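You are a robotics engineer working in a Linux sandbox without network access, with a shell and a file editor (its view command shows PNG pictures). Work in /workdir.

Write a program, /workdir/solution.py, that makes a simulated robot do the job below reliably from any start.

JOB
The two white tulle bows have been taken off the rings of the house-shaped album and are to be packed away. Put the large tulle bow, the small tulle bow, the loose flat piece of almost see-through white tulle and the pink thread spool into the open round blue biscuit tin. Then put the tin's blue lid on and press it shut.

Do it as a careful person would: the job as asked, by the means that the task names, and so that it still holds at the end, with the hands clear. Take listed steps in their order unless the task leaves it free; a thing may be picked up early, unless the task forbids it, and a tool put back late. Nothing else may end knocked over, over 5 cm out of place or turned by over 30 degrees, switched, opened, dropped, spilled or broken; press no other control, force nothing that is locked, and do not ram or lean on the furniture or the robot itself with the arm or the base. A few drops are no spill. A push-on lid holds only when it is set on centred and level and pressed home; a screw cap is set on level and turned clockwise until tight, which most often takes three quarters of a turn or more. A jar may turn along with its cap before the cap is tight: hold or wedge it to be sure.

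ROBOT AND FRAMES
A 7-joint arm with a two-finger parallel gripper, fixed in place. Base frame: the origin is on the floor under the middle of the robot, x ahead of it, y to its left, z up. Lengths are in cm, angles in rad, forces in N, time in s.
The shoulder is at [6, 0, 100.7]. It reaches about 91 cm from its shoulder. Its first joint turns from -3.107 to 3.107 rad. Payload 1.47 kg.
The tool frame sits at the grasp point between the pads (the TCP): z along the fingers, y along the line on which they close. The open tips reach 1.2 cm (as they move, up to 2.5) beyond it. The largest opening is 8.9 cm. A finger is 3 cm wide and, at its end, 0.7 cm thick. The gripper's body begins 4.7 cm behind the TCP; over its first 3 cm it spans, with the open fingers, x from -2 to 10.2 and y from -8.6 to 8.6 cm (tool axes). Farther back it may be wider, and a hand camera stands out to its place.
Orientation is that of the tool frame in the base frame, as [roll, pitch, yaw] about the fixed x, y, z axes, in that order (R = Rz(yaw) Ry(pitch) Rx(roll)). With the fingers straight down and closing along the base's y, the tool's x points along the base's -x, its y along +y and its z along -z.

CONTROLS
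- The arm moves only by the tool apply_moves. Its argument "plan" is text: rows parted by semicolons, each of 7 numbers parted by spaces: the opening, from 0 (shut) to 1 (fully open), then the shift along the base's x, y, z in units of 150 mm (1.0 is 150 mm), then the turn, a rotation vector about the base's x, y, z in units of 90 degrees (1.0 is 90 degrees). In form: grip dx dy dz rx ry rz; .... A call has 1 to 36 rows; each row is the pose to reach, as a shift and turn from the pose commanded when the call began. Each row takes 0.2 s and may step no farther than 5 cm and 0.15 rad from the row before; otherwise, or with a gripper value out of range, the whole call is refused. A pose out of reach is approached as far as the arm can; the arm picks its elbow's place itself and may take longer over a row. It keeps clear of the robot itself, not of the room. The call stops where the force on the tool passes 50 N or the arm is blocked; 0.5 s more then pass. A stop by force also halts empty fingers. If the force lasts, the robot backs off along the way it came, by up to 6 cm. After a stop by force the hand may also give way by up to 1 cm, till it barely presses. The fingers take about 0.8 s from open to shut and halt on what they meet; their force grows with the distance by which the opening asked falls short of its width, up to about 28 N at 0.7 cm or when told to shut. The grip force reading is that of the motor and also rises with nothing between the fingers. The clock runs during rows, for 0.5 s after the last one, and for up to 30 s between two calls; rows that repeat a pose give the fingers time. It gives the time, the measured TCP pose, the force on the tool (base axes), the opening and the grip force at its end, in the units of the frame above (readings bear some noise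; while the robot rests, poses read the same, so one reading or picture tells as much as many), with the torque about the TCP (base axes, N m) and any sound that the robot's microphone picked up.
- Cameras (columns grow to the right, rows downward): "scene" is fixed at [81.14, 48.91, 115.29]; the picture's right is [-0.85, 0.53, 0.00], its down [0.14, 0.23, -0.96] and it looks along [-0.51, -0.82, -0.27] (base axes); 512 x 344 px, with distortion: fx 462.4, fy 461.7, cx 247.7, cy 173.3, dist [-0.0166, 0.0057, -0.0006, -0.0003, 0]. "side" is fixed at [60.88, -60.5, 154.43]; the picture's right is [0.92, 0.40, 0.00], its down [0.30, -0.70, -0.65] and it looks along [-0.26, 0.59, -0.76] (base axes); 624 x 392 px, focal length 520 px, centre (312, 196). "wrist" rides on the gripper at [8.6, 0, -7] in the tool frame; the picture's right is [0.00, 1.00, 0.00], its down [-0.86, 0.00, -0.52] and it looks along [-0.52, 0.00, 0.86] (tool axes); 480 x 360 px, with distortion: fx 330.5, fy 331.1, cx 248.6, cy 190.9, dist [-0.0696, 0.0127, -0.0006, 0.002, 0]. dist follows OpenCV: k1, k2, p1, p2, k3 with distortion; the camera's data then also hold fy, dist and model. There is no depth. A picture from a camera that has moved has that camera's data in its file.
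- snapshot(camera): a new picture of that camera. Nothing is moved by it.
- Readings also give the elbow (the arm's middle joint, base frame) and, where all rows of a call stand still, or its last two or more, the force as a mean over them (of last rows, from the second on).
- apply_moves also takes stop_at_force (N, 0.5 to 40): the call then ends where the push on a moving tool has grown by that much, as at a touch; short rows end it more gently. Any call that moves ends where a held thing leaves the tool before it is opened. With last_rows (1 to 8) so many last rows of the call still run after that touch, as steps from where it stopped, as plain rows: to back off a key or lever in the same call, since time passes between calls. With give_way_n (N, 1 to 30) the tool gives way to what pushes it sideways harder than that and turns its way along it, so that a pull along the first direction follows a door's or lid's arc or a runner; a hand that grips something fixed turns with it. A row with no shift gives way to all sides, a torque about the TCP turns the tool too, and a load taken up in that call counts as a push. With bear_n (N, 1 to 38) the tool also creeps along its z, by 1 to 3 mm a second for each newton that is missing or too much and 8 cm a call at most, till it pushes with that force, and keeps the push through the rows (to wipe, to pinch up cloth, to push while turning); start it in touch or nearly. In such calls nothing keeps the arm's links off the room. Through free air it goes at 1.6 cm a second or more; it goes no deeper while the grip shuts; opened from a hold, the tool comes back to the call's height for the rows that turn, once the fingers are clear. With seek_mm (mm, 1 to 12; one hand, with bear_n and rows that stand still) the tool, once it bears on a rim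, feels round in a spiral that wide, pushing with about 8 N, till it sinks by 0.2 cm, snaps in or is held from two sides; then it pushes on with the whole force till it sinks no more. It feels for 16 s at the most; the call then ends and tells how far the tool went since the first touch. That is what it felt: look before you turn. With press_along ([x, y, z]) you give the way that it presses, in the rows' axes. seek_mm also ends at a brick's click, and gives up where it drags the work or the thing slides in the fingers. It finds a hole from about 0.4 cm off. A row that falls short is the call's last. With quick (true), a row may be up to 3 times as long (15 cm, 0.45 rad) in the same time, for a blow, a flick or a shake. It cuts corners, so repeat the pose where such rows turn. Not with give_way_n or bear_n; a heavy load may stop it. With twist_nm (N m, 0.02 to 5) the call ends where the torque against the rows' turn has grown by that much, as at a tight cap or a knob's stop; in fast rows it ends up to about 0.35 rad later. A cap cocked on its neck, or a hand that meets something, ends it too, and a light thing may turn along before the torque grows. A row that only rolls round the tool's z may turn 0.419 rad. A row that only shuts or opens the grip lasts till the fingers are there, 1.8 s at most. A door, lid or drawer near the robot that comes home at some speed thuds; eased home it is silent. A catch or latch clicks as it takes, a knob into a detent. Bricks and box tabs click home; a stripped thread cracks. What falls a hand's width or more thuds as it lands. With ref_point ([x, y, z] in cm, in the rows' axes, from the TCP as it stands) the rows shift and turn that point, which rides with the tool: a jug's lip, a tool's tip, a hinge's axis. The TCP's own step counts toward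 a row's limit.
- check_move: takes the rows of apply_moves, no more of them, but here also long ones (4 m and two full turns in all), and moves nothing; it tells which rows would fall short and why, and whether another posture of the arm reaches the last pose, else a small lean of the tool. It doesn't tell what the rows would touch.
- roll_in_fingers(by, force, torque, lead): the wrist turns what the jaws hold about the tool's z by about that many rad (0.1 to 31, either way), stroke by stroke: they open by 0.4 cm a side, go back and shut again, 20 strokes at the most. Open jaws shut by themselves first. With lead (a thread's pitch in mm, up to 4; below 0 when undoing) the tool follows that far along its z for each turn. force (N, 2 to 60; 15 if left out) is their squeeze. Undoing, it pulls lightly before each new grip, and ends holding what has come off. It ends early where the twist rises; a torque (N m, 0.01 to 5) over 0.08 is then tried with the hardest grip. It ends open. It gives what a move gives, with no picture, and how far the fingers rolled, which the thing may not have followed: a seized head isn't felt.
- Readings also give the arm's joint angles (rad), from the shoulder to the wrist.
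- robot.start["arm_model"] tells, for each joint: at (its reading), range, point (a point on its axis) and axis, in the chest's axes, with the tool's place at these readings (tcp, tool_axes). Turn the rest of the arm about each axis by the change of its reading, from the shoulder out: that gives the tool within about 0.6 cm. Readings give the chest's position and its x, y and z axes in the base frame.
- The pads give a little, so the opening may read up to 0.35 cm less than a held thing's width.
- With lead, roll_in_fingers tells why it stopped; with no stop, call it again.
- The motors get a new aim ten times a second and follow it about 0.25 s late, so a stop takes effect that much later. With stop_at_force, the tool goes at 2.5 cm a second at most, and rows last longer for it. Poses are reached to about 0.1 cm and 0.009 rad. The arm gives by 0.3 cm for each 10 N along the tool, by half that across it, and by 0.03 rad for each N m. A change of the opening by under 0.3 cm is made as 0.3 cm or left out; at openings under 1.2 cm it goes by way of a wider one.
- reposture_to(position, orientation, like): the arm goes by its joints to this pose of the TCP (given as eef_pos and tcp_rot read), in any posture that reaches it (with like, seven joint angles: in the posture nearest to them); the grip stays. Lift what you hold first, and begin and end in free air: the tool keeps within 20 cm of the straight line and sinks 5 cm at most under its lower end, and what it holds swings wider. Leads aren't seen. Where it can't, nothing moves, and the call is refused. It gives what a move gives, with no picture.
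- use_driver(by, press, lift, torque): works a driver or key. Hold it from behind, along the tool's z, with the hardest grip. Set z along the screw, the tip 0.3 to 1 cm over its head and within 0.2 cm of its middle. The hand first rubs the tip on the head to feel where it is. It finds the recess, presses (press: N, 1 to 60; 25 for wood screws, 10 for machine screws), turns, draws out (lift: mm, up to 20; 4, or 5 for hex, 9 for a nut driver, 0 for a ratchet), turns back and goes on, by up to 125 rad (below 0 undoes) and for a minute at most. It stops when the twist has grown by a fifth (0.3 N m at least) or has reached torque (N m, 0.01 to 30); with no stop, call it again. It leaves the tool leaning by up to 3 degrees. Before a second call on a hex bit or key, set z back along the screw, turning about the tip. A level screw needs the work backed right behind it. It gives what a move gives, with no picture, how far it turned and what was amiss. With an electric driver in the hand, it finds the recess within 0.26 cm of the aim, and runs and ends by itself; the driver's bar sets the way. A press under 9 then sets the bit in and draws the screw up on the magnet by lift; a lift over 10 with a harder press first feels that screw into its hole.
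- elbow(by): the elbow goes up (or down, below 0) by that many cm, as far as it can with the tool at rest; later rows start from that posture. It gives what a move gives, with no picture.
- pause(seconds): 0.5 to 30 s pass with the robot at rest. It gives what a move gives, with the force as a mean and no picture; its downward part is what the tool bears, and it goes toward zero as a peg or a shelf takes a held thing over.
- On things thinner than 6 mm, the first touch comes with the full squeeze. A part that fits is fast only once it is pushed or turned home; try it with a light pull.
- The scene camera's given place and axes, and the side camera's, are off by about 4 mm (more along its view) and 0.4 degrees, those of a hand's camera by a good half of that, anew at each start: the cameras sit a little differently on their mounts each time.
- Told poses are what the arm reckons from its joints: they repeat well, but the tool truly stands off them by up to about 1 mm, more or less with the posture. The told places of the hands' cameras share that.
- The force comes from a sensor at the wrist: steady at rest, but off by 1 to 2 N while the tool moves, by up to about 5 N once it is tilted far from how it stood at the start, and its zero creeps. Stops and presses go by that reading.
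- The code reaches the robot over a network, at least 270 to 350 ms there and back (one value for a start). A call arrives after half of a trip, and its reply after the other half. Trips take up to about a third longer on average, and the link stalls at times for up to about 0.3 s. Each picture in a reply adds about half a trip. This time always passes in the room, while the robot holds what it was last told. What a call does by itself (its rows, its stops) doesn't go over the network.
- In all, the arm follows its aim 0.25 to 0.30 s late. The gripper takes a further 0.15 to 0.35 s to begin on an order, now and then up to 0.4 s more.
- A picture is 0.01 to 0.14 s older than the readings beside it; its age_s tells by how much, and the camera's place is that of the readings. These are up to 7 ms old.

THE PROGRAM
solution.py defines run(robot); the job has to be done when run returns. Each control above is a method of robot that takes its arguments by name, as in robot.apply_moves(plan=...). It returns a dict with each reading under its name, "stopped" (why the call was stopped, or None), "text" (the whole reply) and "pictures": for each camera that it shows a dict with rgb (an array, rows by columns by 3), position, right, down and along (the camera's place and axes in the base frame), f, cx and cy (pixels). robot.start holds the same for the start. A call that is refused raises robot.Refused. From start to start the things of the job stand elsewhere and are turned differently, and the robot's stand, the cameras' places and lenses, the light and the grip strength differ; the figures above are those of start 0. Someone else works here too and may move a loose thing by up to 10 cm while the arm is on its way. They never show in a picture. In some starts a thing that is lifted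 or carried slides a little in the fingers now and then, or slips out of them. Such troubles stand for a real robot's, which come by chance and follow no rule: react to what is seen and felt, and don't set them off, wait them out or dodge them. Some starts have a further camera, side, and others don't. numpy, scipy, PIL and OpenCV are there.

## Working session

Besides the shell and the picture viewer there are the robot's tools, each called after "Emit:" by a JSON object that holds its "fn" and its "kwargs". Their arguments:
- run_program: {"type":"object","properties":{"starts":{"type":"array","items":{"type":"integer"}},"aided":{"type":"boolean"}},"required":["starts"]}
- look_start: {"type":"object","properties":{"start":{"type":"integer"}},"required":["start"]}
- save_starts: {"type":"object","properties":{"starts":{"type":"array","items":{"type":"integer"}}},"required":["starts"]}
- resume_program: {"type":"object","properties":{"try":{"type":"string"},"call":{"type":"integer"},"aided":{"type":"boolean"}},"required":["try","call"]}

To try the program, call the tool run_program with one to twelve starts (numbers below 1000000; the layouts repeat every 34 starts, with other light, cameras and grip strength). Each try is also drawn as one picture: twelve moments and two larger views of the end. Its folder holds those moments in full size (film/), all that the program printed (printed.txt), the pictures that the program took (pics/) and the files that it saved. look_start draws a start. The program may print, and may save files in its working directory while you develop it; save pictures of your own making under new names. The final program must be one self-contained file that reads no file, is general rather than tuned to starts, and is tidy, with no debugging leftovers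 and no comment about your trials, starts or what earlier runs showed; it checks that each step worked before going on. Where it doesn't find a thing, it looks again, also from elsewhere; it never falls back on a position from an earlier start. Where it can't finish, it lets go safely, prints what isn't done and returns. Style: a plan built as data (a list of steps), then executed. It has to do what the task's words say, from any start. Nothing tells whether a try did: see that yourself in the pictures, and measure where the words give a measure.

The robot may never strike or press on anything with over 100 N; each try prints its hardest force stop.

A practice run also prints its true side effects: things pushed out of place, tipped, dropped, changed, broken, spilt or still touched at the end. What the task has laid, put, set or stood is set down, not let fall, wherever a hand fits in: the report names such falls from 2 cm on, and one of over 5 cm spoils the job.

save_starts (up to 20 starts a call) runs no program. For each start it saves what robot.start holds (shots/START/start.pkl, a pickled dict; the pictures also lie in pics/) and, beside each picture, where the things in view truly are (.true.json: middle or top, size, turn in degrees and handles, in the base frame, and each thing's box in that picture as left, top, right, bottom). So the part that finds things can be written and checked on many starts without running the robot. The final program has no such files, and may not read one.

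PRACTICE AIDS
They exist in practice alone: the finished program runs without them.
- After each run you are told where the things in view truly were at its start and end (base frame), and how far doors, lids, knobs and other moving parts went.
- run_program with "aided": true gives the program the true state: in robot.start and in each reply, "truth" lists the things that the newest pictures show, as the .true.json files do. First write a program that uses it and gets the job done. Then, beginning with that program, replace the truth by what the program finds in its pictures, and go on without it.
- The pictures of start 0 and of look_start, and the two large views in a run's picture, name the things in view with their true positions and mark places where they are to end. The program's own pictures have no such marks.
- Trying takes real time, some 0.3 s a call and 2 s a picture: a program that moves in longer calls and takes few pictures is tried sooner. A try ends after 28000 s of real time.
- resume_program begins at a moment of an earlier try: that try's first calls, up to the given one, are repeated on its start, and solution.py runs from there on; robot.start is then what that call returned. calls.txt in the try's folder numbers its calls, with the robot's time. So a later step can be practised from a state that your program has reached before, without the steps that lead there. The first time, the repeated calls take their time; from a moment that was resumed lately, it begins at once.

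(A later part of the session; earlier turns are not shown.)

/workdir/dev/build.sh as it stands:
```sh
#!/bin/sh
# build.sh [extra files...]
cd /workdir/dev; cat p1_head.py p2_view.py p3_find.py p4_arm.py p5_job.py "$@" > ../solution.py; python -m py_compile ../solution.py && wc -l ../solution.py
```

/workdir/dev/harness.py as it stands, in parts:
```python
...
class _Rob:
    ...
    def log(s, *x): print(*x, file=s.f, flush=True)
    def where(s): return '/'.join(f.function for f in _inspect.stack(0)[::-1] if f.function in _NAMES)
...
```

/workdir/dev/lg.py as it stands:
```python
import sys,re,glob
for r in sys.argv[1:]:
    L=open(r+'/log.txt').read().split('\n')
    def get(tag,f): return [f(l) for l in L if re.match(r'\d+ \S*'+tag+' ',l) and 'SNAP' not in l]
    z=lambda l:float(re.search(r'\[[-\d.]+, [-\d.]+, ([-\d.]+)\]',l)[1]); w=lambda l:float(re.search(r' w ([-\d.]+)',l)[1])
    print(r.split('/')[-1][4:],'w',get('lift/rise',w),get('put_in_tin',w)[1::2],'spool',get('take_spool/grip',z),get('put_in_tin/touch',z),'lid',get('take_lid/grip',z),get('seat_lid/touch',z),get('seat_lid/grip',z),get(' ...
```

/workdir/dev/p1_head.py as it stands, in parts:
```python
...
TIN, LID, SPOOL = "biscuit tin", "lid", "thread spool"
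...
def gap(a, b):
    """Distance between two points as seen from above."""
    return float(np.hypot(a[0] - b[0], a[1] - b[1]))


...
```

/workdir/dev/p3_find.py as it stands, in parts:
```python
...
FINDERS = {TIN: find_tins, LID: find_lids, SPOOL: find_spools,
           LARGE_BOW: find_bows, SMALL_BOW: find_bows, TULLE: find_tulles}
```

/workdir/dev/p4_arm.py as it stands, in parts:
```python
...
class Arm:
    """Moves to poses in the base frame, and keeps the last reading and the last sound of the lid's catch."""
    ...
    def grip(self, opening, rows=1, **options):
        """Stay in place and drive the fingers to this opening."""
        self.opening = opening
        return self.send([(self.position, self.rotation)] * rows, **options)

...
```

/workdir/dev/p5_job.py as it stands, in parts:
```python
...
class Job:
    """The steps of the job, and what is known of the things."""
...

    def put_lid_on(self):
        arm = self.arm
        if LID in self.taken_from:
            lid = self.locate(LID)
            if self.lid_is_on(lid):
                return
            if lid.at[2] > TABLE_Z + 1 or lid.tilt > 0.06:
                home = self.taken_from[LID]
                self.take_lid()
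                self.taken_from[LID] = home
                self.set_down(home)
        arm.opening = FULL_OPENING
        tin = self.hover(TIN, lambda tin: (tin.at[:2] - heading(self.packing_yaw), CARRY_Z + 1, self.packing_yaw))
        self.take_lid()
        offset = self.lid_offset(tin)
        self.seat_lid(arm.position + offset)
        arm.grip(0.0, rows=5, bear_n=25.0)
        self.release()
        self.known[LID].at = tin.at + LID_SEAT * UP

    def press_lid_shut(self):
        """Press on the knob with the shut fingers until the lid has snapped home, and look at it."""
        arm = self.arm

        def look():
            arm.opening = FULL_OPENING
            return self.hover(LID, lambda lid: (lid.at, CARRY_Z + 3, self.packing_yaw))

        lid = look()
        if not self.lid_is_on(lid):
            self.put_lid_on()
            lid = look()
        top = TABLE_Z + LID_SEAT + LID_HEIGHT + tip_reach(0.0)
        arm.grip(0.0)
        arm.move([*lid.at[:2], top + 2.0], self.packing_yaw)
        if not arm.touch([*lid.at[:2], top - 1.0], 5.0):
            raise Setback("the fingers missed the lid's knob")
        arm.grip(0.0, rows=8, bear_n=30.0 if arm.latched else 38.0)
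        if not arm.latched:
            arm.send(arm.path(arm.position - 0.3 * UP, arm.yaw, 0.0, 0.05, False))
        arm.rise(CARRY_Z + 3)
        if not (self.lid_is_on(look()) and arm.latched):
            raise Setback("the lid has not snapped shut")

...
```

Emit:
{"fn": "run_program", "kwargs": {"starts": [34,35,36,37,54,55,57,58,59,62,64,66], "aided": true}}

```text
start 34: the program ran to its end; ended at 286 s after 138 calls; force stops 1, the hardest at 55 N; side effects: none; picture: runs/011_start34/film.png
truly, at the start (base frame, cm): tulle piece middle [35.5, -28.8, 76.3], its own corners [[36.0, -21.6, 76.0], [29.0, -29.9, 76.0], [34.8, -35.7, 76.0], [41.8, -27.5, 76.0]], 100% lying open; biscuit tin middle [44.6, -9.8, 78.5], turned 61.0 degrees; thread spool middle [27.3, -10.6, 78.1], turned -47.0 degrees; large tulle bow middle [51.9, -27.8, 77.2], its own corners [[49.2, -33.0, 77.7], [50.9, -25.6, 76.4], [56.3, -27.3, 77.3], [56.8, -24.7, 78.1]], 49% lying open; small tulle bow middle [67.1, -19.2, 76.7], its own corners [[69.8, -19.2, 79.1], [68.5, -20.8, 78.8], [66.5, -22.0, 78.4], [70.2, -17.9, 78.7]], 35% lying open
truly, at the end (base frame, cm): tulle piece middle [46.3, -11.0, 78.3], its own corners [[48.8, -5.5, 76.4], [41.6, -8.6, 77.3], [42.9, -15.8, 80.6], [51.0, -11.8, 81.0]], 77% lying open; biscuit tin middle [44.8, -9.8, 78.5], turned 61.0 degrees; thread spool middle [45.6, -6.3, 78.6], turned -36.0 degrees; large tulle bow middle [44.9, -13.6, 77.4], its own corners [[40.2, -12.1, 79.8], [47.2, -13.6, 76.4], [46.8, -15.6, 80.0], [47.6, -14.5, 81.2]], 38% lying open; small tulle bow middle [48.2, -9.5, 76.9], its own corners [[49.8, -12.7, 77.1], [47.3, -12.2, 76.9], [45.9, -11.8, 76.9], [50.9, -11.9, 78.6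]], 36% lying open; lid middle [44.9, -9.8, 81.4], turned -149.0 degrees
truly, parts that move: album cover turns from 0 (shut) to 255 (open) degrees: 24.8 at the start, 24.8 to 24.8 on the way, 24.8 at the end; striped album page turns from 0 (shut) to 255 (open) degrees: 9.2 at the start, 9.2 to 9.2 on the way, 9.2 at the end; flowered album page turns from 0 (shut) to 255 (open) degrees: 9.6 at the start, 9.6 to 9.6 on the way, 9.6 at the end; dotted album page turns from 0 (shut) to 255 (open) degrees: 2.8 at the start, 2.8 to 2.8 on the way, 2.8 at the end; desk lamp head turns from 0 (shut) to 50 (open) degrees: 0 at the start, 0 to 0 on the way, 0 at the end; punch lever turns from 0 (shut) to 32 (open) degrees: -0 at the start, -0 to -0 on the way, -0 at the end
Done: both bows, the tulle and the spool are in the tin, and its lid is pressed shut.

start 35: the program ran to its end; ended at 245 s after 133 calls; force stops 0; side effects: none; picture: runs/011_start35/film.png
truly, at the start (base frame, cm): tulle piece middle [40.4, -0.3, 76.3], its own corners [[35.8, 5.1, 76.0], [36.6, -5.6, 76.0], [44.8, -5.6, 76.0], [44.0, 5.1, 76.0]], 100% lying open; biscuit tin middle [25.4, 13.7, 78.5], turned 21.0 degrees; thread spool middle [23.3, 32.3, 78.1], turned -77.0 degrees; large tulle bow middle [51.4, 12.0, 77.2], its own corners [[53.1, 6.4, 77.7], [49.1, 12.9, 76.4], [54.1, 15.5, 77.3], [52.6, 17.7, 78.1]], 49% lying open; small tulle bow middle [56.0, 28.8, 76.7], its own corners [[57.9, 30.8, 79.1], [58.2, 28.7, 78.8], [57.6, 26.4, 78.4], [57.3, 32.0, 78.7]], 35% lying open; large tulle bow knot middle [60.3, -18.0, 95.4], turned to 0.0 degrees (shut 0.0, open 188.0); album cover middle [57.9, -22.0, 86.0], turned to 24.8 degrees (shut 0.0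, open 255.0); flowered album page middle [61.5, -22.5, 85.0], turned to 9.6 degrees (shut 0.0, open 255.0); dotted album page middle [63.3, -22.7, 85.0], turned to 2.8 degrees (shut 0.0, open 255.0); mini album middle [63.1, -22.8, 86.6], turned -90.0 degrees
truly, at the end (base frame, cm): tulle piece middle [25.3, 13.5, 78.1], its own corners [[22.8, 19.5, 77.1], [20.6, 11.7, 81.0], [27.8, 7.9, 80.6], [29.7, 16.2, 79.0]], 85% lying open; biscuit tin middle [25.4, 13.7, 78.5], turned 21.0 degrees; thread spool middle [23.4, 16.5, 78.6], turned -104.0 degrees; large tulle bow middle [28.4, 13.3, 77.2], its own corners [[26.6, 9.2, 80.3], [29.1, 15.2, 76.4], [31.1, 15.6, 78.8], [30.6, 16.7, 80.1]], 43% lying open; small tulle bow middle [20.7, 13.2, 77.5], its own corners [[21.7, 10.4, 77.4], [22.8, 11.8, 77.4], [21.3, 11.1, 78.5], [21.7, 10.4, 77.0]], 16% lying open; lid middle [25.4, 13.8, 81.2], turned -104.0 degrees
truly, parts that move: large tulle bow knot turns from 0 (shut) to 188 (open) degrees: 0 at the start, 0 to 0 on the way, 0 at the end; album cover turns from 0 (shut) to 255 (open) degrees: 24.8 at the start, 24.8 to 24.8 on the way, 24.8 at the end; flowered album page turns from 0 (shut) to 255 (open) degrees: 9.6 at the start, 9.6 to 9.6 on the way, 9.6 at the end; dotted album page turns from 0 (shut) to 255 (open) degrees: 2.8 at the start, 2.8 to 2.8 on the way, 2.8 at the end; desk lamp head turns from 0 (shut) to 50 (open) degrees: 0 at the start, 0 to 0 on the way, 0 at the end; striped album page turns from 0 (shut) to 255 (open) degrees: 9.2 at the start, 9.2 to 9.2 on the way, 9.2 at the end; punch lever turns from 0 (shut) to 32 (open) degrees: -0 at the start, -0 to -0 on the way, -0 at the end
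Done: both bows, the tulle and the spool are in the tin, and its lid is pressed shut.

start 36: the program ran to its end; ended at 290 s after 159 calls; force stops 0; side effects: none; picture: runs/011_start36/film.png
truly, at the start (base frame, cm): tulle piece middle [40.4, -0.3, 76.3], its own corners [[35.8, 5.1, 76.0], [36.6, -5.6, 76.0], [44.8, -5.6, 76.0], [44.0, 5.1, 76.0]], 100% lying open; biscuit tin middle [37.9, 14.2, 78.5], turned -170.0 degrees; thread spool middle [19.6, 40.3, 78.1], turned 71.0 degrees; large tulle bow middle [51.4, 12.0, 77.2], its own corners [[53.1, 6.4, 77.7], [49.1, 12.9, 76.4], [54.1, 15.5, 77.3], [52.6, 17.7, 78.1]], 49% lying open; small tulle bow middle [56.0, 28.9, 76.7], its own corners [[57.9, 30.8, 79.1], [58.2, 28.7, 78.8], [57.6, 26.4, 78.4], [57.3, 32.0, 78.7]], 35% lying open; lid middle [40.0, 38.0, 77.7], turned -90.0 degrees; card tag middle [71.3, 25.6, 76.1], turned -86.0 degrees; window frame middle [50.4, 55.5, 76.1], turned -93.0 degrees; card tag middle [70.8, 18.0, 76.1], turned -92.0 degrees; desk lamp head middle [82.8, 20.7, 114.1], turned to 0.0 degrees (shut 0.0, open 50.0); window backing middle [61.2, 55.5, 76.1], turned -88.0 degrees; card tag middle [71.2, 10.5, 76.1], turned -87.0 degrees
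truly, at the end (base frame, cm): tulle piece middle [39.2, 14.3, 78.2], its own corners [[38.7, 20.6, 78.4], [34.7, 14.8, 76.8], [38.1, 7.9, 78.9], [43.8, 14.8, 81.0]], 72% lying open; biscuit tin middle [37.9, 14.2, 78.5], turned -170.0 degrees; thread spool middle [36.5, 17.3, 78.6], turned 13.0 degrees; large tulle bow middle [38.8, 10.7, 77.1], its own corners [[33.9, 10.0, 79.2], [38.4, 12.9, 76.7], [42.0, 10.0, 79.4], [42.2, 11.1, 80.8]], 43% lying open; small tulle bow middle [41.7, 17.1, 77.8], its own corners [[43.0, 15.5, 80.3], [41.2, 14.5, 78.4], [42.1, 14.2, 77.9], [43.0, 16.6, 81.0]], 27% lying open; lid middle [38.0, 14.3, 81.2], turned -117.0 degrees; card tag middle [70.8, 18.0, 76.1], turned -92.0 degrees; card tag middle [71.2, 10.5, 76.1], turned -87.0 degrees; card tag middle [71.3, 25.6, 76.1], turned -86.0 degrees; card tag middle [61.6, -17.6, 82.5], turned -100.0 degrees; album cover middle [57.9, -22.0, 86.0], turned to 24.8 degrees (shut 0.0, open 255.0)
truly, parts that move: desk lamp head turns from 0 (shut) to 50 (open) degrees: 0 at the start, 0 to 0 on the way, 0 at the end; album cover turns from 0 (shut) to 255 (open) degrees: 24.8 at the start, 24.8 to 24.8 on the way, 24.8 at the end; striped album page turns from 0 (shut) to 255 (open) degrees: 9.2 at the start, 9.2 to 9.2 on the way, 9.2 at the end; flowered album page turns from 0 (shut) to 255 (open) degrees: 9.6 at the start, 9.6 to 9.6 on the way, 9.6 at the end; dotted album page turns from 0 (shut) to 255 (open) degrees: 2.8 at the start, 2.8 to 2.8 on the way, 2.8 at the end; large tulle bow knot turns from 0 (shut) to 188 (open) degrees: 0 at the start, 0 to 0 on the way, 0 at the end; punch lever turns from 0 (shut) to 32 (open) degrees: -0 at the start, -0 to -0 on the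 way, -0 at the end
Setback (put the lid on): the lid doesn't sit square in the fingers
Done: both bows, the tulle and the spool are in the tin, and its lid is pressed shut.

start 37: the program ran to its end; ended at 248 s after 133 calls; force stops 0; side effects: none; picture: runs/011_start37/film.png
truly, at the start (base frame, cm): tulle piece middle [45.4, -0.3, 76.3], its own corners [[40.8, 5.1, 76.0], [41.6, -5.6, 76.0], [49.8, -5.6, 76.0], [49.0, 5.1, 76.0]], 100% lying open; biscuit tin middle [31.7, 18.4, 78.5], turned 34.0 degrees; thread spool middle [30.7, 38.7, 78.1], turned 62.0 degrees; large tulle bow middle [56.4, 12.0, 77.2], its own corners [[58.1, 6.4, 77.7], [54.1, 12.9, 76.4], [59.1, 15.5, 77.3], [57.6, 17.7, 78.1]], 49% lying open; small tulle bow middle [61.0, 28.8, 76.7], its own corners [[62.9, 30.7, 79.1], [63.2, 28.7, 78.8], [62.6, 26.4, 78.4], [62.3, 32.0, 78.7]], 35% lying open; large tulle bow knot middle [65.3, -18.0, 95.4], turned to 0.0 degrees (shut 0.0, open 188.0); desk lamp head middle [87.8, 20.7, 114.1], turned to 0.0 degrees (shut 0.0, open 50.0); album cover middle [62.9, -22.0, 86.0], turned to 24.8 degrees (shut 0.0, open 255.0); lid middle [45.0, 38.0, 77.7], turned -90.0 degrees
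truly, at the end (base frame, cm): tulle piece middle [31.8, 20.0, 77.3], its own corners [[29.9, 24.0, 76.8], [27.1, 21.8, 76.4], [29.6, 14.4, 78.4], [35.6, 18.3, 76.9]], 73% lying open; biscuit tin middle [31.7, 18.4, 78.5], turned 34.0 degrees; thread spool middle [29.8, 21.1, 78.6], turned 40.0 degrees; large tulle bow middle [33.0, 15.3, 77.1], its own corners [[27.4, 15.0, 77.7], [33.2, 17.0, 77.4], [36.8, 16.2, 77.3], [37.5, 17.5, 78.4]], 45% lying open; small tulle bow middle [27.7, 17.9, 77.3], its own corners [[30.4, 19.0, 76.5], [30.1, 18.3, 76.9], [30.1, 17.1, 77.4], [30.5, 18.7, 76.5]], 22% lying open; lid middle [31.7, 18.4, 81.3], turned -100.0 degrees
truly, parts that move: large tulle bow knot turns from 0 (shut) to 188 (open) degrees: 0 at the start, 0 to 0 on the way, 0 at the end; desk lamp head turns from 0 (shut) to 50 (open) degrees: 0 at the start, 0 to 0 on the way, 0 at the end; album cover turns from 0 (shut) to 255 (open) degrees: 24.8 at the start, 24.8 to 24.8 on the way, 24.8 at the end; striped album page turns from 0 (shut) to 255 (open) degrees: 9.2 at the start, 9.2 to 9.2 on the way, 9.2 at the end; flowered album page turns from 0 (shut) to 255 (open) degrees: 9.6 at the start, 9.6 to 9.6 on the way, 9.6 at the end; dotted album page turns from 0 (shut) to 255 (open) degrees: 2.8 at the start, 2.8 to 2.8 on the way, 2.8 at the end
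Done: both bows, the tulle and the spool are in the tin, and its lid is pressed shut.

start 54: the program ran to its end; ended at 247 s after 134 calls; force stops 0; side effects: none; picture: runs/011_start54/film.png
truly, at the start (base frame, cm): tulle piece middle [40.4, -0.3, 76.3], its own corners [[35.8, 5.1, 76.0], [36.6, -5.6, 76.0], [44.8, -5.6, 76.0], [44.0, 5.1, 76.0]], 100% lying open; biscuit tin middle [37.3, 14.6, 78.5], turned 113.0 degrees; thread spool middle [37.3, 51.3, 78.1], turned -150.0 degrees; large tulle bow middle [51.4, 12.0, 77.2], its own corners [[53.1, 6.4, 77.7], [49.1, 12.9, 76.4], [54.1, 15.5, 77.3], [52.6, 17.7, 78.1]], 49% lying open; small tulle bow middle [56.0, 28.8, 76.7], its own corners [[57.9, 30.8, 79.1], [58.2, 28.7, 78.8], [57.6, 26.4, 78.4], [57.3, 32.0, 78.7]], 35% lying open; lid middle [40.0, 38.0, 77.7], turned -90.0 degrees; card tag middle [70.8, 18.0, 76.1], turned -92.0 degrees; card tag middle [71.3, 25.6, 76.1], turned -86.0 degrees; card tag middle [71.2, 10.5, 76.1], turned -87.0 degrees; window frame middle [50.4, 55.5, 76.1], turned -93.0 degrees
truly, at the end (base frame, cm): tulle piece middle [37.5, 15.1, 77.7], its own corners [[38.1, 20.9, 78.9], [31.8, 15.8, 78.8], [36.0, 8.7, 78.4], [42.2, 14.4, 79.9]], 91% lying open; biscuit tin middle [37.3, 14.6, 78.5], turned 113.0 degrees; thread spool middle [35.9, 17.7, 78.6], turned 176.0 degrees; large tulle bow middle [41.8, 12.6, 77.9], its own corners [[36.9, 9.6, 78.1], [42.0, 14.1, 77.1], [42.6, 15.1, 80.4], [41.5, 16.4, 80.2]], 33% lying open; small tulle bow middle [39.7, 17.4, 76.8], its own corners [[39.1, 14.4, 77.0], [38.4, 14.7, 76.9], [37.9, 14.7, 76.4], [41.8, 15.2, 78.7]], 37% lying open; lid middle [37.4, 14.6, 81.2], turned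 -115.0 degrees; large tulle bow knot middle [60.3, -18.0, 95.4], turned to 0.0 degrees (shut 0.0, open 188.0); card tag middle [70.8, 18.0, 76.1], turned -92.0 degrees; card tag middle [71.2, 10.5, 76.1], turned -87.0 degrees; card tag middle [71.3, 25.6, 76.1], turned -86.0 degrees; card tag middle [61.6, -17.6, 82.5], turned -100.0 degrees; album cover middle [57.9, -22.0, 86.0], turned to 24.8 degrees (shut 0.0, open 255.0)
truly, parts that move: large tulle bow knot turns from 0 (shut) to 188 (open) degrees: 0 at the start, 0 to 0 on the way, 0 at the end; album cover turns from 0 (shut) to 255 (open) degrees: 24.8 at the start, 24.8 to 24.8 on the way, 24.8 at the end; striped album page turns from 0 (shut) to 255 (open) degrees: 9.2 at the start, 9.2 to 9.2 on the way, 9.2 at the end; flowered album page turns from 0 (shut) to 255 (open) degrees: 9.6 at the start, 9.6 to 9.6 on the way, 9.6 at the end; dotted album page turns from 0 (shut) to 255 (open) degrees: 2.8 at the start, 2.8 to 2.8 on the way, 2.8 at the end; punch lever turns from 0 (shut) to 32 (open) degrees: -0 at the start, -0 to -0 on the way, -0 at the end
Done: both bows, the tulle and the spool are in the tin, and its lid is pressed shut.

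start 55: the program ran to its end; ended at 259 s after 135 calls; force stops 0; side effects: none; picture: runs/011_start55/film.png
truly, at the start (base frame, cm): tulle piece middle [40.4, -0.3, 76.3], its own corners [[35.8, 5.1, 76.0], [36.6, -5.6, 76.0], [44.8, -5.6, 76.0], [44.0, 5.1, 76.0]], 100% lying open; biscuit tin middle [40.7, 16.6, 78.5], turned -79.0 degrees; thread spool middle [27.1, 11.1, 78.1], turned 41.0 degrees; large tulle bow middle [51.4, 12.0, 77.2], its own corners [[53.1, 6.4, 77.7], [49.1, 12.9, 76.4], [54.1, 15.5, 77.3], [52.6, 17.7, 78.1]], 49% lying open; small tulle bow middle [56.0, 28.9, 76.7], its own corners [[57.9, 30.8, 79.1], [58.2, 28.7, 78.8], [57.6, 26.4, 78.4], [57.3, 32.0, 78.7]], 35% lying open; lid middle [40.0, 38.0, 77.7], turned -90.0 degrees; window frame middle [50.4, 55.5, 76.1], turned -93.0 degrees; window backing middle [61.2, 55.5, 76.1], turned -88.0 degrees
truly, at the end (base frame, cm): tulle piece middle [41.6, 16.1, 78.4], its own corners [[41.5, 22.1, 78.6], [36.9, 17.2, 76.4], [39.5, 10.4, 79.7], [43.6, 16.5, 81.0]], 68% lying open; biscuit tin middle [40.8, 16.7, 78.5], turned -79.0 degrees; thread spool middle [39.1, 19.5, 78.5], turned 37.0 degrees; large tulle bow middle [40.8, 13.5, 77.0], its own corners [[36.8, 13.3, 79.8], [42.5, 15.1, 76.4], [44.1, 11.8, 78.3], [44.6, 12.9, 80.1]], 46% lying open; small tulle bow middle [45.1, 18.6, 77.2], its own corners [[43.8, 15.6, 77.8], [42.7, 19.4, 78.8], [42.2, 19.3, 77.5], [45.5, 14.9, 78.3]], 31% lying open; lid middle [40.8, 16.7, 81.2], turned -114.0 degrees; card tag middle [70.8, 18.0, 76.1], turned -92.0 degrees; large tulle bow knot middle [60.3, -18.0, 95.4], turned to 0.0 degrees (shut 0.0, open 188.0); card tag middle [71.2, 10.5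, 76.1], turned -87.0 degrees; card tag middle [71.3, 25.6, 76.1], turned -86.0 degrees; desk lamp head middle [82.8, 20.7, 114.1], turned to 0.0 degrees (shut 0.0, open 50.0); card tag middle [61.6, -17.6, 82.5], turned -100.0 degrees
truly, parts that move: large tulle bow knot turns from 0 (shut) to 188 (open) degrees: 0 at the start, 0 to 0 on the way, 0 at the end; desk lamp head turns from 0 (shut) to 50 (open) degrees: 0 at the start, 0 to 0 on the way, 0 at the end; album cover turns from 0 (shut) to 255 (open) degrees: 24.8 at the start, 24.8 to 24.8 on the way, 24.8 at the end; striped album page turns from 0 (shut) to 255 (open) degrees: 9.2 at the start, 9.2 to 9.2 on the way, 9.2 at the end; flowered album page turns from 0 (shut) to 255 (open) degrees: 9.6 at the start, 9.6 to 9.6 on the way, 9.6 at the end; dotted album page turns from 0 (shut) to 255 (open) degrees: 2.8 at the start, 2.8 to 2.8 on the way, 2.8 at the end
Done: both bows, the tulle and the spool are in the tin, and its lid is pressed shut.

start 57: the program ran to its end; ended at 280 s after 146 calls; force stops 0; side effects: none; picture: runs/011_start57/film.png
truly, at the start (base frame, cm): tulle piece middle [40.4, 4.7, 76.3], its own corners [[35.8, 10.1, 76.0], [36.6, -0.6, 76.0], [44.8, -0.6, 76.0], [44.0, 10.1, 76.0]], 100% lying open; biscuit tin middle [31.9, 22.2, 78.5], turned 5.0 degrees; thread spool middle [43.0, 22.8, 78.1], turned -43.0 degrees; large tulle bow middle [51.4, 17.0, 77.2], its own corners [[53.1, 11.4, 77.7], [49.1, 17.9, 76.4], [54.1, 20.5, 77.3], [52.6, 22.7, 78.1]], 49% lying open; small tulle bow middle [56.0, 33.8, 76.7], its own corners [[57.9, 35.8, 79.1], [58.2, 33.7, 78.8], [57.6, 31.4, 78.4], [57.3, 37.0, 78.7]], 35% lying open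; lid middle [40.0, 43.0, 77.7], turned -90.0 degrees
truly, at the end (base frame, cm): tulle piece middle [31.2, 22.8, 77.7], its own corners [[31.4, 28.5, 80.4], [25.6, 23.3, 78.3], [30.3, 16.6, 77.6], [36.0, 21.8, 80.1]], 84% lying open; biscuit tin middle [31.9, 22.2, 78.5], turned 5.0 degrees; thread spool middle [29.6, 24.4, 78.6], turned -27.0 degrees; large tulle bow middle [34.9, 19.3, 79.7], its own corners [[29.8, 17.0, 80.7], [36.6, 20.2, 78.6], [37.7, 22.3, 80.9], [35.1, 24.8, 81.0]], 32% lying open; small tulle bow middle [32.5, 27.0, 77.2], its own corners [[33.1, 23.8, 76.5], [29.2, 27.6, 76.9], [29.7, 26.5, 76.4], [35.0, 24.0, 77.6]], 29% lying open; lid middle [31.9, 22.3, 81.2], turned -102.0 degrees
truly, parts that move: large tulle bow knot turns from 0 (shut) to 188 (open) degrees: 0 at the start, 0 to 0 on the way, 0 at the end; small tulle bow knot turns from 0 (shut) to 188 (open) degrees: 0 at the start, 0 to 0 on the way, 0 at the end; album cover turns from 0 (shut) to 255 (open) degrees: 24.8 at the start, 24.8 to 24.8 on the way, 24.8 at the end; striped album page turns from 0 (shut) to 255 (open) degrees: 9.2 at the start, 9.2 to 9.2 on the way, 9.2 at the end; flowered album page turns from 0 (shut) to 255 (open) degrees: 9.6 at the start, 9.6 to 9.6 on the way, 9.6 at the end; dotted album page turns from 0 (shut) to 255 (open) degrees: 2.8 at the start, 2.8 to 2.8 on the way, 2.8 at the end; desk lamp head turns from 0 (shut) to 50 (open) degrees: 0 at the start, 0 to 0 on the way, 0 at the end
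Setback (put the thread spool into the tin): the fingers missed the thread spool
Done: both bows, the tulle and the spool are in the tin, and its lid is pressed shut.

start 58: the program ran to its end; ended at 270 s after 150 calls; force stops 0; side effects: none; picture: runs/011_start58/film.png
truly, at the start (base frame, cm): tulle piece middle [40.4, -0.3, 76.3], its own corners [[35.8, 5.1, 76.0], [36.6, -5.6, 76.0], [44.8, -5.6, 76.0], [44.0, 5.1, 76.0]], 100% lying open; biscuit tin middle [41.5, 19.8, 78.5], turned -160.0 degrees; thread spool middle [28.5, 18.2, 78.1], turned -83.0 degrees; large tulle bow middle [51.4, 12.0, 77.2], its own corners [[53.1, 6.4, 77.7], [49.1, 12.9, 76.4], [54.1, 15.5, 77.3], [52.6, 17.7, 78.1]], 49% lying open; small tulle bow middle [56.0, 28.8, 76.7], its own corners [[57.9, 30.8, 79.1], [58.2, 28.7, 78.8], [57.6, 26.4, 78.4], [57.3, 32.0, 78.7]], 35% lying open; lid middle [40.0, 38.0, 77.7], turned -90.0 degrees; desk lamp head middle [82.8, 20.7, 114.1], turned to 0.0 degrees (shut 0.0, open 50.0); large tulle bow knot middle [60.3, -18.0, 95.4], turned to 0.0 degrees (shut 0.0, open 188.0)
truly, at the end (base frame, cm): tulle piece middle [41.6, 20.3, 78.2], its own corners [[41.2, 26.2, 77.7], [35.9, 19.2, 79.3], [42.9, 15.4, 81.1], [46.9, 21.2, 79.2]], 81% lying open; biscuit tin middle [41.5, 19.8, 78.5], turned -160.0 degrees; thread spool middle [40.2, 22.9, 78.6], turned -107.0 degrees; large tulle bow middle [46.1, 19.1, 77.2], its own corners [[43.5, 15.2, 79.5], [47.2, 21.3, 76.5], [47.8, 19.9, 80.1], [46.2, 20.5, 81.1]], 35% lying open; small tulle bow middle [41.9, 20.2, 76.8], its own corners [[43.2, 17.4, 78.3], [43.7, 17.8, 77.5], [43.2, 17.3, 77.5], [45.1, 22.5, 77.7]], 40% lying open; lid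 middle [41.5, 19.8, 81.3], turned -111.0 degrees; card tag middle [70.8, 18.0, 76.1], turned -92.0 degrees; card tag middle [71.3, 25.6, 76.1], turned -86.0 degrees; card tag middle [71.2, 10.5, 76.1], turned -87.0 degrees; large tulle bow knot middle [60.3, -18.0, 95.4], turned to 0.0 degrees (shut 0.0, open 188.0); desk lamp head middle [82.8, 20.7, 114.1], turned to 0.0 degrees (shut 0.0, open 50.0); window frame middle [50.4, 55.5, 76.1], turned -93.0 degrees
truly, parts that move: desk lamp head turns from 0 (shut) to 50 (open) degrees: 0 at the start, 0 to 0 on the way, 0 at the end; large tulle bow knot turns from 0 (shut) to 188 (open) degrees: 0 at the start, 0 to 0 on the way, 0 at the end; album cover turns from 0 (shut) to 255 (open) degrees: 24.8 at the start, 24.8 to 24.8 on the way, 24.8 at the end; small tulle bow knot turns from 0 (shut) to 188 (open) degrees: 0 at the start, 0 to 0 on the way, 0 at the end; striped album page turns from 0 (shut) to 255 (open) degrees: 9.2 at the start, 9.2 to 9.2 on the way, 9.2 at the end; flowered album page turns from 0 (shut) to 255 (open) degrees: 9.6 at the start, 9.6 to 9.6 on the way, 9.6 at the end; dotted album page turns from 0 (shut) to 255 (open) degrees: 2.8 at the start, 2.8 to 2.8 on the way, 2.8 at the end
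Setback (put the thread spool into the tin): the fingers missed the thread spool
Done: both bows, the tulle and the spool are in the tin, and its lid is pressed shut.

start 59: the program ran to its end; ended at 266 s after 138 calls; force stops 0; side effects: none; picture: runs/011_start59/film.png
truly, at the start (base frame, cm): tulle piece middle [40.4, -0.3, 76.3], its own corners [[35.8, 5.1, 76.0], [36.6, -5.6, 76.0], [44.8, -5.6, 76.0], [44.0, 5.1, 76.0]], 100% lying open; biscuit tin middle [27.0, 16.9, 78.5], turned -13.0 degrees; thread spool middle [26.8, 36.7, 78.1], turned 52.0 degrees; large tulle bow middle [51.4, 12.0, 77.2], its own corners [[53.1, 6.4, 77.7], [49.1, 12.9, 76.4], [54.1, 15.5, 77.3], [52.6, 17.7, 78.1]], 49% lying open; small tulle bow middle [56.0, 28.8, 76.7], its own corners [[57.9, 30.8, 79.1], [58.2, 28.7, 78.8], [57.6, 26.4, 78.4], [57.3, 32.0, 78.7]], 35% lying open; lid middle [40.0, 38.0, 77.7], turned -90.0 degrees; window frame middle [50.4, 55.5, 76.1], turned -93.0 degrees
truly, at the end (base frame, cm): tulle piece middle [26.4, 16.4, 77.4], its own corners [[23.6, 22.2, 77.2], [22.2, 12.5, 77.0], [30.3, 11.4, 78.2], [29.4, 18.7, 80.1]], 83% lying open; biscuit tin middle [27.0, 16.8, 78.5], turned -13.0 degrees; thread spool middle [24.8, 19.3, 78.6], turned 29.0 degrees; large tulle bow middle [28.5, 12.4, 77.9], its own corners [[24.8, 12.4, 81.1], [29.3, 14.2, 76.4], [31.6, 13.3, 79.8], [31.1, 14.4, 81.1]], 33% lying open; small tulle bow middle [30.6, 20.2, 77.6], its own corners [[29.4, 19.1, 79.5], [29.0, 20.2, 80.4], [28.1, 20.3, 79.3], [30.9, 16.9, 78.0]], 24% lying open; lid middle [27.0, 16.8, 81.3], turned -101.0 degrees
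truly, parts that move: large tulle bow knot turns from 0 (shut) to 188 (open) degrees: 0 at the start, 0 to 0 on the way, 0 at the end; desk lamp head turns from 0 (shut) to 50 (open) degrees: 0 at the start, 0 to 0 on the way, 0 at the end; album cover turns from 0 (shut) to 255 (open) degrees: 24.8 at the start, 24.8 to 24.8 on the way, 24.8 at the end; striped album page turns from 0 (shut) to 255 (open) degrees: 9.2 at the start, 9.2 to 9.2 on the way, 9.2 at the end; flowered album page turns from 0 (shut) to 255 (open) degrees: 9.6 at the start, 9.6 to 9.6 on the way, 9.6 at the end; dotted album page turns from 0 (shut) to 255 (open) degrees: 2.8 at the start, 2.8 to 2.8 on the way, 2.8 at the end
Done: both bows, the tulle and the spool are in the tin, and its lid is pressed shut.

start 62: the program ran to its end; ended at 250 s after 133 calls; force stops 0; side effects: none; picture: runs/011_start62/film.png
truly, at the start (base frame, cm): tulle piece middle [40.4, 4.7, 76.3], its own corners [[35.8, 10.1, 76.0], [36.6, -0.6, 76.0], [44.8, -0.6, 76.0], [44.0, 10.1, 76.0]], 100% lying open; biscuit tin middle [41.6, 22.8, 78.5], turned -172.0 degrees; thread spool middle [31.5, 11.4, 78.1], turned 126.0 degrees; large tulle bow middle [51.4, 17.0, 77.2], its own corners [[53.1, 11.4, 77.7], [49.1, 17.9, 76.4], [54.1, 20.5, 77.3], [52.6, 22.7, 78.1]], 49% lying open; small tulle bow middle [56.0, 33.8, 76.7], its own corners [[57.9, 35.8, 79.1], [58.2, 33.7, 78.8], [57.6, 31.4, 78.4], [57.3, 37.0, 78.7]], 35% lying open; large tulle bow knot middle [60.3, -13.0, 95.4], turned to 0.0 degrees (shut 0.0, open 188.0); small tulle bow knot middle [58.8, -21.6, 95.4], turned to 0.0 degrees (shut 0.0, open 188.0); album cover middle [57.9, -17.0, 86.0],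 turned to 24.8 degrees (shut 0.0, open 255.0); card tag middle [61.6, -12.6, 82.5], turned -100.0 degrees; striped album page middle [61.0, -17.0, 84.7], turned to 9.2 degrees (shut 0.0, open 255.0); flowered album page middle [61.5, -17.5, 85.0], turned to 9.6 degrees (shut 0.0, open 255.0); dotted album page middle [63.3, -17.7, 85.0], turned to 2.8 degrees (shut 0.0, open 255.0); mini album middle [63.1, -17.8, 86.6], turned -90.0 degrees
truly, at the end (base frame, cm): tulle piece middle [39.9, 23.4, 77.5], its own corners [[39.1, 28.8, 76.4], [35.3, 23.3, 76.4], [38.9, 18.4, 80.4], [43.4, 24.4, 80.2]], 60% lying open; biscuit tin middle [41.6, 22.8, 78.5], turned -171.0 degrees; thread spool middle [39.9, 25.7, 78.6], turned 133.0 degrees; large tulle bow middle [44.0, 19.4, 77.4], its own corners [[41.1, 16.5, 80.1], [45.7, 21.6, 77.0], [43.3, 17.6, 80.0], [45.2, 20.1, 80.6]], 36% lying open; small tulle bow middle [43.6, 24.8, 77.4], its own corners [[44.2, 23.9, 80.7], [44.4, 23.6, 80.0], [44.6, 22.8, 79.2], [46.7, 26.6, 78.0]], 30% lying open; lid middle [41.6, 22.8, 81.3], turned -108.0 degrees; card tag middle [70.8, 23.0, 76.1], turned -92.0 degrees; card tag middle [71.2, 15.5, 76.1], turned -87.0 degrees; card tag middle [71.3, 30.6, 76.1], turned -86.0 degrees; large tulle bow knot middle [60.3, -13.0, 95.4], turned to 0.0 degrees (shut 0.0, open 188.0); desk lamp head middle [82.8, 25.7, 114.1], turned to 0.0 degrees (shut 0.0, open 50.0)
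truly, parts that move: large tulle bow knot turns from 0 (shut) to 188 (open) degrees: 0 at the start, 0 to 0 on the way, 0 at the end; small tulle bow knot turns from 0 (shut) to 188 (open) degrees: 0 at the start, 0 to 0 on the way, 0 at the end; album cover turns from 0 (shut) to 255 (open) degrees: 24.8 at the start, 24.8 to 24.8 on the way, 24.8 at the end; striped album page turns from 0 (shut) to 255 (open) degrees: 9.2 at the start, 9.2 to 9.2 on the way, 9.2 at the end; flowered album page turns from 0 (shut) to 255 (open) degrees: 9.6 at the start, 9.6 to 9.6 on the way, 9.6 at the end; dotted album page turns from 0 (shut) to 255 (open) degrees: 2.8 at the start, 2.8 to 2.8 on the way, 2.8 at the end; striped photo flap turns from 0 (shut) to 165 (open) degrees: 0 at the start, 0 to 0 on the way, 0 at the end; desk lamp head turns from 0 (shut) to 50 (open) degrees: 0 at the start, 0 to 0 on the way, 0 at the end
Done: both bows, the tulle and the spool are in the tin, and its lid is pressed shut.

start 64: the program ran to its end; ended at 269 s after 142 calls; force stops 0; side effects: none; picture: runs/011_start64/film.png
truly, at the start (base frame, cm): tulle piece middle [45.4, 4.7, 76.3], its own corners [[40.8, 10.1, 76.0], [41.6, -0.6, 76.0], [49.8, -0.6, 76.0], [49.0, 10.1, 76.0]], 100% lying open; biscuit tin middle [41.1, 19.8, 78.5], turned -66.0 degrees; thread spool middle [28.6, 37.5, 78.1], turned 12.0 degrees; large tulle bow middle [56.4, 17.0, 77.2], its own corners [[58.1, 11.4, 77.7], [54.1, 17.9, 76.4], [59.1, 20.5, 77.3], [57.6, 22.7, 78.1]], 49% lying open; small tulle bow middle [61.0, 33.9, 76.7], its own corners [[62.9, 35.8, 79.1], [63.2, 33.7, 78.8], [62.6, 31.4, 78.4], [62.3, 37.0, 78.7]], 35% lying open; lid middle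 [45.0, 43.0, 77.7], turned -90.0 degrees
truly, at the end (base frame, cm): tulle piece middle [40.4, 20.2, 77.4], its own corners [[41.4, 26.3, 78.1], [35.5, 21.5, 76.4], [39.0, 14.1, 76.9], [44.6, 19.1, 80.0]], 76% lying open; biscuit tin middle [41.1, 19.8, 78.5], turned -65.0 degrees; thread spool middle [39.3, 22.9, 78.7], turned -17.0 degrees; large tulle bow middle [43.8, 18.1, 77.2], its own corners [[41.1, 14.6, 79.4], [44.5, 20.8, 76.6], [46.0, 16.2, 79.5], [46.0, 19.4, 80.9]], 46% lying open; small tulle bow middle [42.1, 23.5, 77.0], its own corners [[40.2, 21.0, 76.8], [41.0, 20.9, 76.5], [40.4, 21.2, 76.4], [43.8, 21.7, 79.7]], 32% lying open; lid middle [41.2, 19.9, 81.2], turned -110.0 degrees; large tulle bow knot middle [65.3, -13.0, 95.4], turned to 0.0 degrees (shut 0.0, open 188.0); card tag middle [75.8, 23.0, 76.1], turned -92.0 degrees; card tag middle [76.2, 15.5, 76.1], turned -87.0 degrees; card tag middle [76.3, 30.6, 76.1], turned -86.0 degrees
truly, parts that move: large tulle bow knot turns from 0 (shut) to 188 (open) degrees: 0 at the start, 0 to 0 on the way, 0 at the end; small tulle bow knot turns from 0 (shut) to 188 (open) degrees: 0 at the start, 0 to 0 on the way, 0 at the end; album cover turns from 0 (shut) to 255 (open) degrees: 24.8 at the start, 24.8 to 24.8 on the way, 24.8 at the end; striped album page turns from 0 (shut) to 255 (open) degrees: 9.2 at the start, 9.2 to 9.2 on the way, 9.2 at the end; flowered album page turns from 0 (shut) to 255 (open) degrees: 9.6 at the start, 9.6 to 9.6 on the way, 9.6 at the end; dotted album page turns from 0 (shut) to 255 (open) degrees: 2.8 at the start, 2.8 to 2.8 on the way, 2.8 at the end; desk lamp head turns from 0 (shut) to 50 (open) degrees: 0 at the start, 0 to 0 on the way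, 0 at the end; punch lever turns from 0 (shut) to 32 (open) degrees: -0 at the start, -0 to -0 on the way, -0 at the end
Done: both bows, the tulle and the spool are in the tin, and its lid is pressed shut.

start 66: the program ran to its end; ended at 258 s after 134 calls; force stops 0; side effects: none; picture: runs/011_start66/film.png
truly, at the start (base frame, cm): tulle piece middle [45.4, -5.3, 76.3], its own corners [[40.8, 0.1, 76.0], [41.6, -10.6, 76.0], [49.8, -10.6, 76.0], [49.0, 0.1, 76.0]], 100% lying open; biscuit tin middle [44.1, 10.6, 78.5], turned 79.0 degrees; thread spool middle [26.8, 23.7, 78.1], turned 63.0 degrees; large tulle bow middle [56.3, 7.0, 77.2], its own corners [[58.1, 1.4, 77.7], [54.1, 7.9, 76.4], [59.1, 10.5, 77.3], [57.6, 12.7, 78.1]], 51% lying open; small tulle bow middle [61.0, 23.8, 76.7], its own corners [[62.9, 25.7, 79.1], [63.2, 23.7, 78.8], [62.6, 21.4, 78.4], [62.3, 27.0, 78.7]], 35% lying open; lid middle [45.0, 33.0, 77.7], turned -90.0 degrees; card tag middle [75.8, 13.0, 76.1], turned -92.0 degrees; card tag middle [76.2, 5.5, 76.1], turned -87.0 degrees; card tag middle [76.3, 20.6, 76.1], turned -86.0 degrees; desk lamp head middle [87.8, 15.7, 114.1], turned to 0.0 degrees (shut 0.0, open 50.0); album cover middle [62.9, -27.0, 86.0], turned to 24.8 degrees (shut 0.0, open 255.0)
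truly, at the end (base frame, cm): tulle piece middle [44.6, 12.2, 78.1], its own corners [[43.1, 16.9, 78.5], [39.5, 10.6, 80.4], [47.4, 8.6, 81.0], [49.7, 13.4, 78.2]], 72% lying open; biscuit tin middle [44.1, 10.6, 78.5], turned 79.0 degrees; thread spool middle [43.3, 13.9, 78.6], turned 28.0 degrees; large tulle bow middle [44.4, 6.1, 77.7], its own corners [[40.5, 7.2, 81.0], [44.5, 8.1, 76.6], [47.6, 5.8, 79.9], [47.7, 7.3, 81.0]], 36% lying open; small tulle bow middle [42.6, 9.5, 77.2], its own corners [[45.9, 8.8, 77.8], [44.9, 8.4, 78.7], [44.1, 7.3, 78.6], [46.3, 10.5, 77.5]], 38% lying open; lid middle [44.2, 10.7, 81.2], turned -115.0 degrees; card tag middle [75.8, 13.0, 76.1], turned -92.0 degrees; card tag middle [76.2, 5.5, 76.1], turned -87.0 degrees; card tag middle [76.3, 20.6, 76.1], turned -86.0 degrees; card tag middle [66.6, -22.6, 82.5], turned -100.0 degrees; album cover middle [62.9, -27.0, 86.0], turned to 24.8 degrees (shut 0.0, open 255.0)
truly, parts that move: desk lamp head turns from 0 (shut) to 50 (open) degrees: 0 at the start, 0 to 0 on the way, 0 at the end; album cover turns from 0 (shut) to 255 (open) degrees: 24.8 at the start, 24.8 to 24.8 on the way, 24.8 at the end; striped album page turns from 0 (shut) to 255 (open) degrees: 9.2 at the start, 9.2 to 9.2 on the way, 9.2 at the end; flowered album page turns from 0 (shut) to 255 (open) degrees: 9.6 at the start, 9.6 to 9.6 on the way, 9.6 at the end; dotted album page turns from 0 (shut) to 255 (open) degrees: 2.8 at the start, 2.8 to 2.8 on the way, 2.8 at the end
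Done: both bows, the tulle and the spool are in the tin, and its lid is pressed shut.
```

```bash
cd /workdir/dev; python -W ignore lg.py ../runs/011_* | sed 's/ w .* spool/ spool/'; grep "put_lid_on\|press_lid\|!!" ../runs/011_start34/log.txt | grep -v "SNAP\|travel" | cut -c1-210; echo;  grep "put_lid_on\|recover\|!!" ../runs/011_start36/log.txt | head -22 | cut -c1-150
```

```text
start34 spool [80.23] [80.65] lid [80.41] [84.09] [] [84.05] [85.52] ['release:snap']
start35 spool [80.16] [80.57] lid [80.56] [84.14] [] [83.92] [85.31] ['seat_lid:snap']
start36 spool [80.27] [80.66] lid [80.52, 80.48] [84.09] [] [84.09] [85.34] ['put_lid_on:snap']
start37 spool [80.17] [80.64] lid [80.42] [84.08] [] [83.91] [85.36] ['seat_lid:snap']
start54 spool [80.3] [80.72] lid [80.58] [84.28] [] [84.17] [85.34] ['put_lid_on:snap']
start55 spool [80.21] [80.59] lid [80.46] [84.1] [] [84.06] [85.34] ['put_lid_on:snap']
start57 spool [80.23, 80.15] [80.66] lid [80.57] [84.17] [] [84.16] [85.33] ['put_lid_on:snap']
start58 spool [80.22, 80.23] [80.65] lid [80.45] [84.2] [] [84.07] [85.4] ['put_lid_on:snap']
start59 spool [80.24] [80.67] lid [80.51] [84.14] [] [84.14] [85.38] ['seat_lid:snap']
start62 spool [80.18] [80.62] lid [80.45] [84.04] [] [83.97] [85.49] ['put_lid_on:snap']
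start64 spool [80.21] [80.68] lid [80.54] [84.13] [] [84.09] [85.34] ['seat_lid:snap']
start66 spool [80.17] [80.58] lid [80.52] [84.13] [] [84.12] [85.36] ['seat_lid:snap']
117 put_lid_on/take_lid 249.4 [62.12, -1.45, 80.41] F [-0.3, -0.8, -0.9] M [0.07, -0.06] w 4.81 {'stop_at_force': 8}    1500
118 put_lid_on/take_lid/grip 251.1 [62.16, -1.41, 80.41] F [-0.1, 0.0, -0.2] M [0.0, -0.13] w 2.0     1501
119 put_lid_on/take_lid/lift/rise 253.1 [62.16, -1.38, 88.96] F [-0.3, -0.3, -1.1] M [0.03, -0.03] w 2.0     1503
123 put_lid_on/seat_lid 260.3 [44.64, -9.67, 86.27] F [-0.4, 0.1, -0.7] M [-0.01, -0.06] w 2.0     1511
124 put_lid_on/seat_lid/touch 262.6 [44.66, -9.73, 84.09] F [-0.7, 0.1, 2.0] M [0.04, 0.03] w 2.0 {'stop_at_force': 8.0} stopped in row 7: the force on the tool changed by as much as was asked; the commanded po
125 put_lid_on/grip 264.1 [44.89, -9.74, 84.05] F [-1.9, 0.7, 4.9] M [-0.06, -0.05] w 2.0 {'bear_n': 25.0} stopped in row 4: the force on the tool passed its limit at 55 N (the readings are from after the stop)
126 put_lid_on/release/grip 266.6 [44.89, -9.75, 84.07] F [-0.2, 0.2, 0.2] M [-0.03, -0.02] w 4.41   ['heard: snap', 'stops so far: 1, the hardest at 55 N']  1535
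127 put_lid_on/release/rise 268.2 [44.83, -9.78, 91.81] F [-0.4, 0.3, -0.2] M [-0.03, -0.05] w 4.41   ['stops so far: 1, the hardest at 55 N']  1536
130 press_lid_shut/grip 273.2 [44.61, -9.67, 92.02] F [-0.3, 0.1, 0.0] M [-0.02, -0.04] w 0.0   ['stops so far: 1, the hardest at 55 N']  1539
131 press_lid_shut 274.5 [44.75, -9.68, 87.46] F [-0.3, 0.3, -0.1] M [-0.03, -0.04] w 0.0   ['stops so far: 1, the hardest at 55 N']  1540
132 press_lid_shut/touch 276.6 [44.84, -9.64, 85.53] F [-0.1, 0.2, 0.9] M [-0.01, 0.0] w 0.0 {'stop_at_force': 5.0} stopped in row 6: the force on the tool changed by as much as was asked; the commanded pose no
133 press_lid_shut/grip 279.1 [44.87, -9.67, 85.52] F [-14.5, 3.7, 31.0] M [0.05, 0.34] w 0.0 {'bear_n': 30.0}  ['stops so far: 1, the hardest at 55 N']  1547
134 press_lid_shut/rise 280.6 [44.75, -9.71, 91.07] F [-0.5, 0.1, 0.1] M [-0.01, -0.06] w 0.0   ['stops so far: 1, the hardest at 55 N']  1549
!! Done: both bows, the tulle and the spool are in the tin, and its lid is pressed shut.

106 put_lid_on/hover/travel 197.8 [37.42, 14.89, 101.96] F [-0.6, 0.3, 0.5] M [-0.04, -0.09] w 8.88    [ 0.7 -0.2  2.3 -0.1] 974
107 put_lid_on/hover/travel 199.4 [37.41, 14.83, 90.0] F [0.4, -0.1, 0.2] M [0.01, 0.04] w 8.88    [ 0.7 -0.2  2.6 -0.1] 975
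108 put_lid_on/hover SNAP 32
109 put_lid_on/take_lid/hover/travel 203.0 [40.27, 38.22, 90.01] F [-0.3, 0.3, 0.5] M [-0.04, -0.04] w 4.8    [ 0.8 -0.   2.   0. ] 979
110 put_lid_on/take_lid/hover/travel 204.8 [40.08, 38.35, 86.95] F [-0.5, 0.4, 0.7] M [-0.04, -0.07] w 4.8    [ 0.9 -0.1  2.   0. ] 980
111 put_lid_on/take_lid/hover SNAP 33
112 put_lid_on/take_lid 208.8 [40.01, 37.73, 80.5] F [-0.4, 0.3, 0.5] M [-0.03, -0.06] w 4.8 {'stop_at_force': 8}    983
113 put_lid_on/take_lid/grip 211.1 [40.02, 37.73, 80.52] F [-0.7, -0.2, 1.2] M [0.03, -0.11] w 2.04     986
114 put_lid_on/take_lid/lift/rise 212.9 [40.06, 37.71, 88.98] F [-0.4, 0.1, -0.6] M [-0.02, -0.06] w 2.04     989
115 put_lid_on/lid_offset/travel/rise 214.0 [40.04, 37.67, 89.93] F [-0.4, 0.1, -0.4] M [-0.02, -0.06] w 2.04    [ 0.9 -0.   2.   0. ] 990
116 put_lid_on/lid_offset/travel 216.5 [38.78, 11.77, 90.03] F [-0.1, 0.1, -0.1] M [-0.01, -0.01] w 2.04    [ 0.6 -0.3  2.6 -0.1] 993
117 put_lid_on/lid_offset SNAP 34
!! Setback (put the lid on): the lid doesn't sit square in the fingers
118 recover/set_down/travel 220.1 [40.11, 37.68, 90.1] F [-0.5, -0.3, -0.5] M [0.06, -0.07] w 2.04    [ 0.9 -0.   2.   0. ] 997
119 recover/set_down/travel 221.1 [40.04, 37.71, 88.98] F [-0.7, 0.0, -0.3] M [-0.02, -0.08] w 2.04    [ 0.9 -0.   2.   0. ] 999
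120 recover/set_down/touch 225.5 [40.04, 37.8, 81.18] F [-0.3, 0.2, -0.2] M [-0.03, -0.05] w 2.04 {'stop_at_force': 4.0} stopped in row 18: the force 
121 recover/set_down/release/grip 227.9 [40.04, 37.81, 81.14] F [-0.4, 0.3, 0.4] M [-0.04, -0.06] w 4.44     1005
122 recover/set_down/release/rise 229.6 [39.96, 37.75, 91.95] F [-0.7, 0.3, 0.2] M [-0.05, -0.11] w 4.44     1006
123 recover/unfold/rise 231.5 [39.98, 37.77, 104.97] F [-0.5, 0.1, 0.1] M [-0.01, -0.08] w 4.44     1007
124 recover/unfold 233.2 [39.78, 12.27, 109.98] F [-0.3, 0.2, 0.0] M [-0.03, -0.05] w 4.44     1008
125 put_lid_on/locate/look_around/look_at/travel 236.8 [30.87, 31.78, 102.02] F [-0.3, 0.5, 0.4] M [-0.05, -0.04] w 8.88    [ 0.9 -0.   2.2 -0. ] 1011
126 put_lid_on/locate/look_around/look_at SNAP 35
```

```bash
cd /workdir/dev; python - <<'E'
s=open('p5_job.py').read()
def rep(a,b):
    global s
    assert s.count(a)==1,(s.count(a),a)
    s=s.replace(a,b)
rep("""        arm.grip(0.0, rows=5, bear_n=25.0)
""","""        self.press((8.0, 15.0, 22.0), enough=8.0)
""")
rep("""        arm.grip(0.0, rows=8, bear_n=30.0 if arm.latched else 38.0)
""","""        self.press((9.0, 17.0, 24.0, 30.0, 35.0, 38.0), enough=30.0)
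""")
rep("""    def put_lid_on(self):
""",'''    def press(self, forces, enough):
        """Bear down harder step by step, until the lid has snapped and the force is enough."""
        for force in forces:
            stopped = self.arm.grip(0.0, rows=3, bear_n=force)
            if stopped or (self.arm.latched and force >= enough):
                return

    def put_lid_on(self):
''')
open('p5_job.py','w').write(s)
E
cat > inject.py <<'E'

# ======== fault injection (development only)
_send = Arm.send
_done = set()
_init = Job.__init__
def _jinit(self, robot):
    global _JOB; _init(self, robot); _JOB = self
Job.__init__ = _jinit
def _isend(self, poses, **o):
    w = _ROB.where(); held = _JOB.held
    if held and held not in _done and w.endswith(('put_in_tin/hover/travel', 'lid_offset/travel')):
        tin = _JOB.known[TIN].at
        seed = int(round(_ROB.truth[TIN]['centre'][0] * 10))
        d = [13.0, 9.5, 7.0, 5.0][(seed + list(FINDERS).index(held)) % 4]
        P = np.vstack([self.position] + [p for p, _ in poses])
        for i in range(1, len(P)):
            for f in np.linspace(0.1, 1, 10):
                q = P[i - 1] + f * (P[i] - P[i - 1])
                if gap(q, tin) < d:
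                    _done.add(held)
                    _send(self, poses[:i - 1] + [(q, poses[i - 1][1])])
                    self.opening = self.width + 2.5; _send(self, [(self.position, self.rotation)] * 6)
                    self.opening = 0.0; _send(self, [(self.position, self.rotation)])
                    _ROB.snapshot(camera='scene')
                    t = _ROB.truth[held]; c = np.array([*tin[:2], 0])
                    _ROB.log('!! INJECT', held, d, np.round(t['centre'] - c, 1), 'r', round(gap(t['centre'], tin), 1), t.get('tilt'), t.get('top_z'), np.round(np.linalg.norm((t['own_corners'] - c)[:, :2], axis=1), 1) if 'own_corners' in t else '')
                    return 'the held thing left the tool (injected)'
    return _send(self, poses, **o)
Arm.send = _isend
E
./build.sh harness.py inject.py; python - <<'E'
for s,x in ((37,31.7),(54,37.3),(58,41.5),(62,41.6),(35,25.4),(64,41.1)): print(s,round(x*10)%4)
E
```

```text
1076 ../solution.py
37 1
54 1
58 3
62 0
35 2
64 3
```

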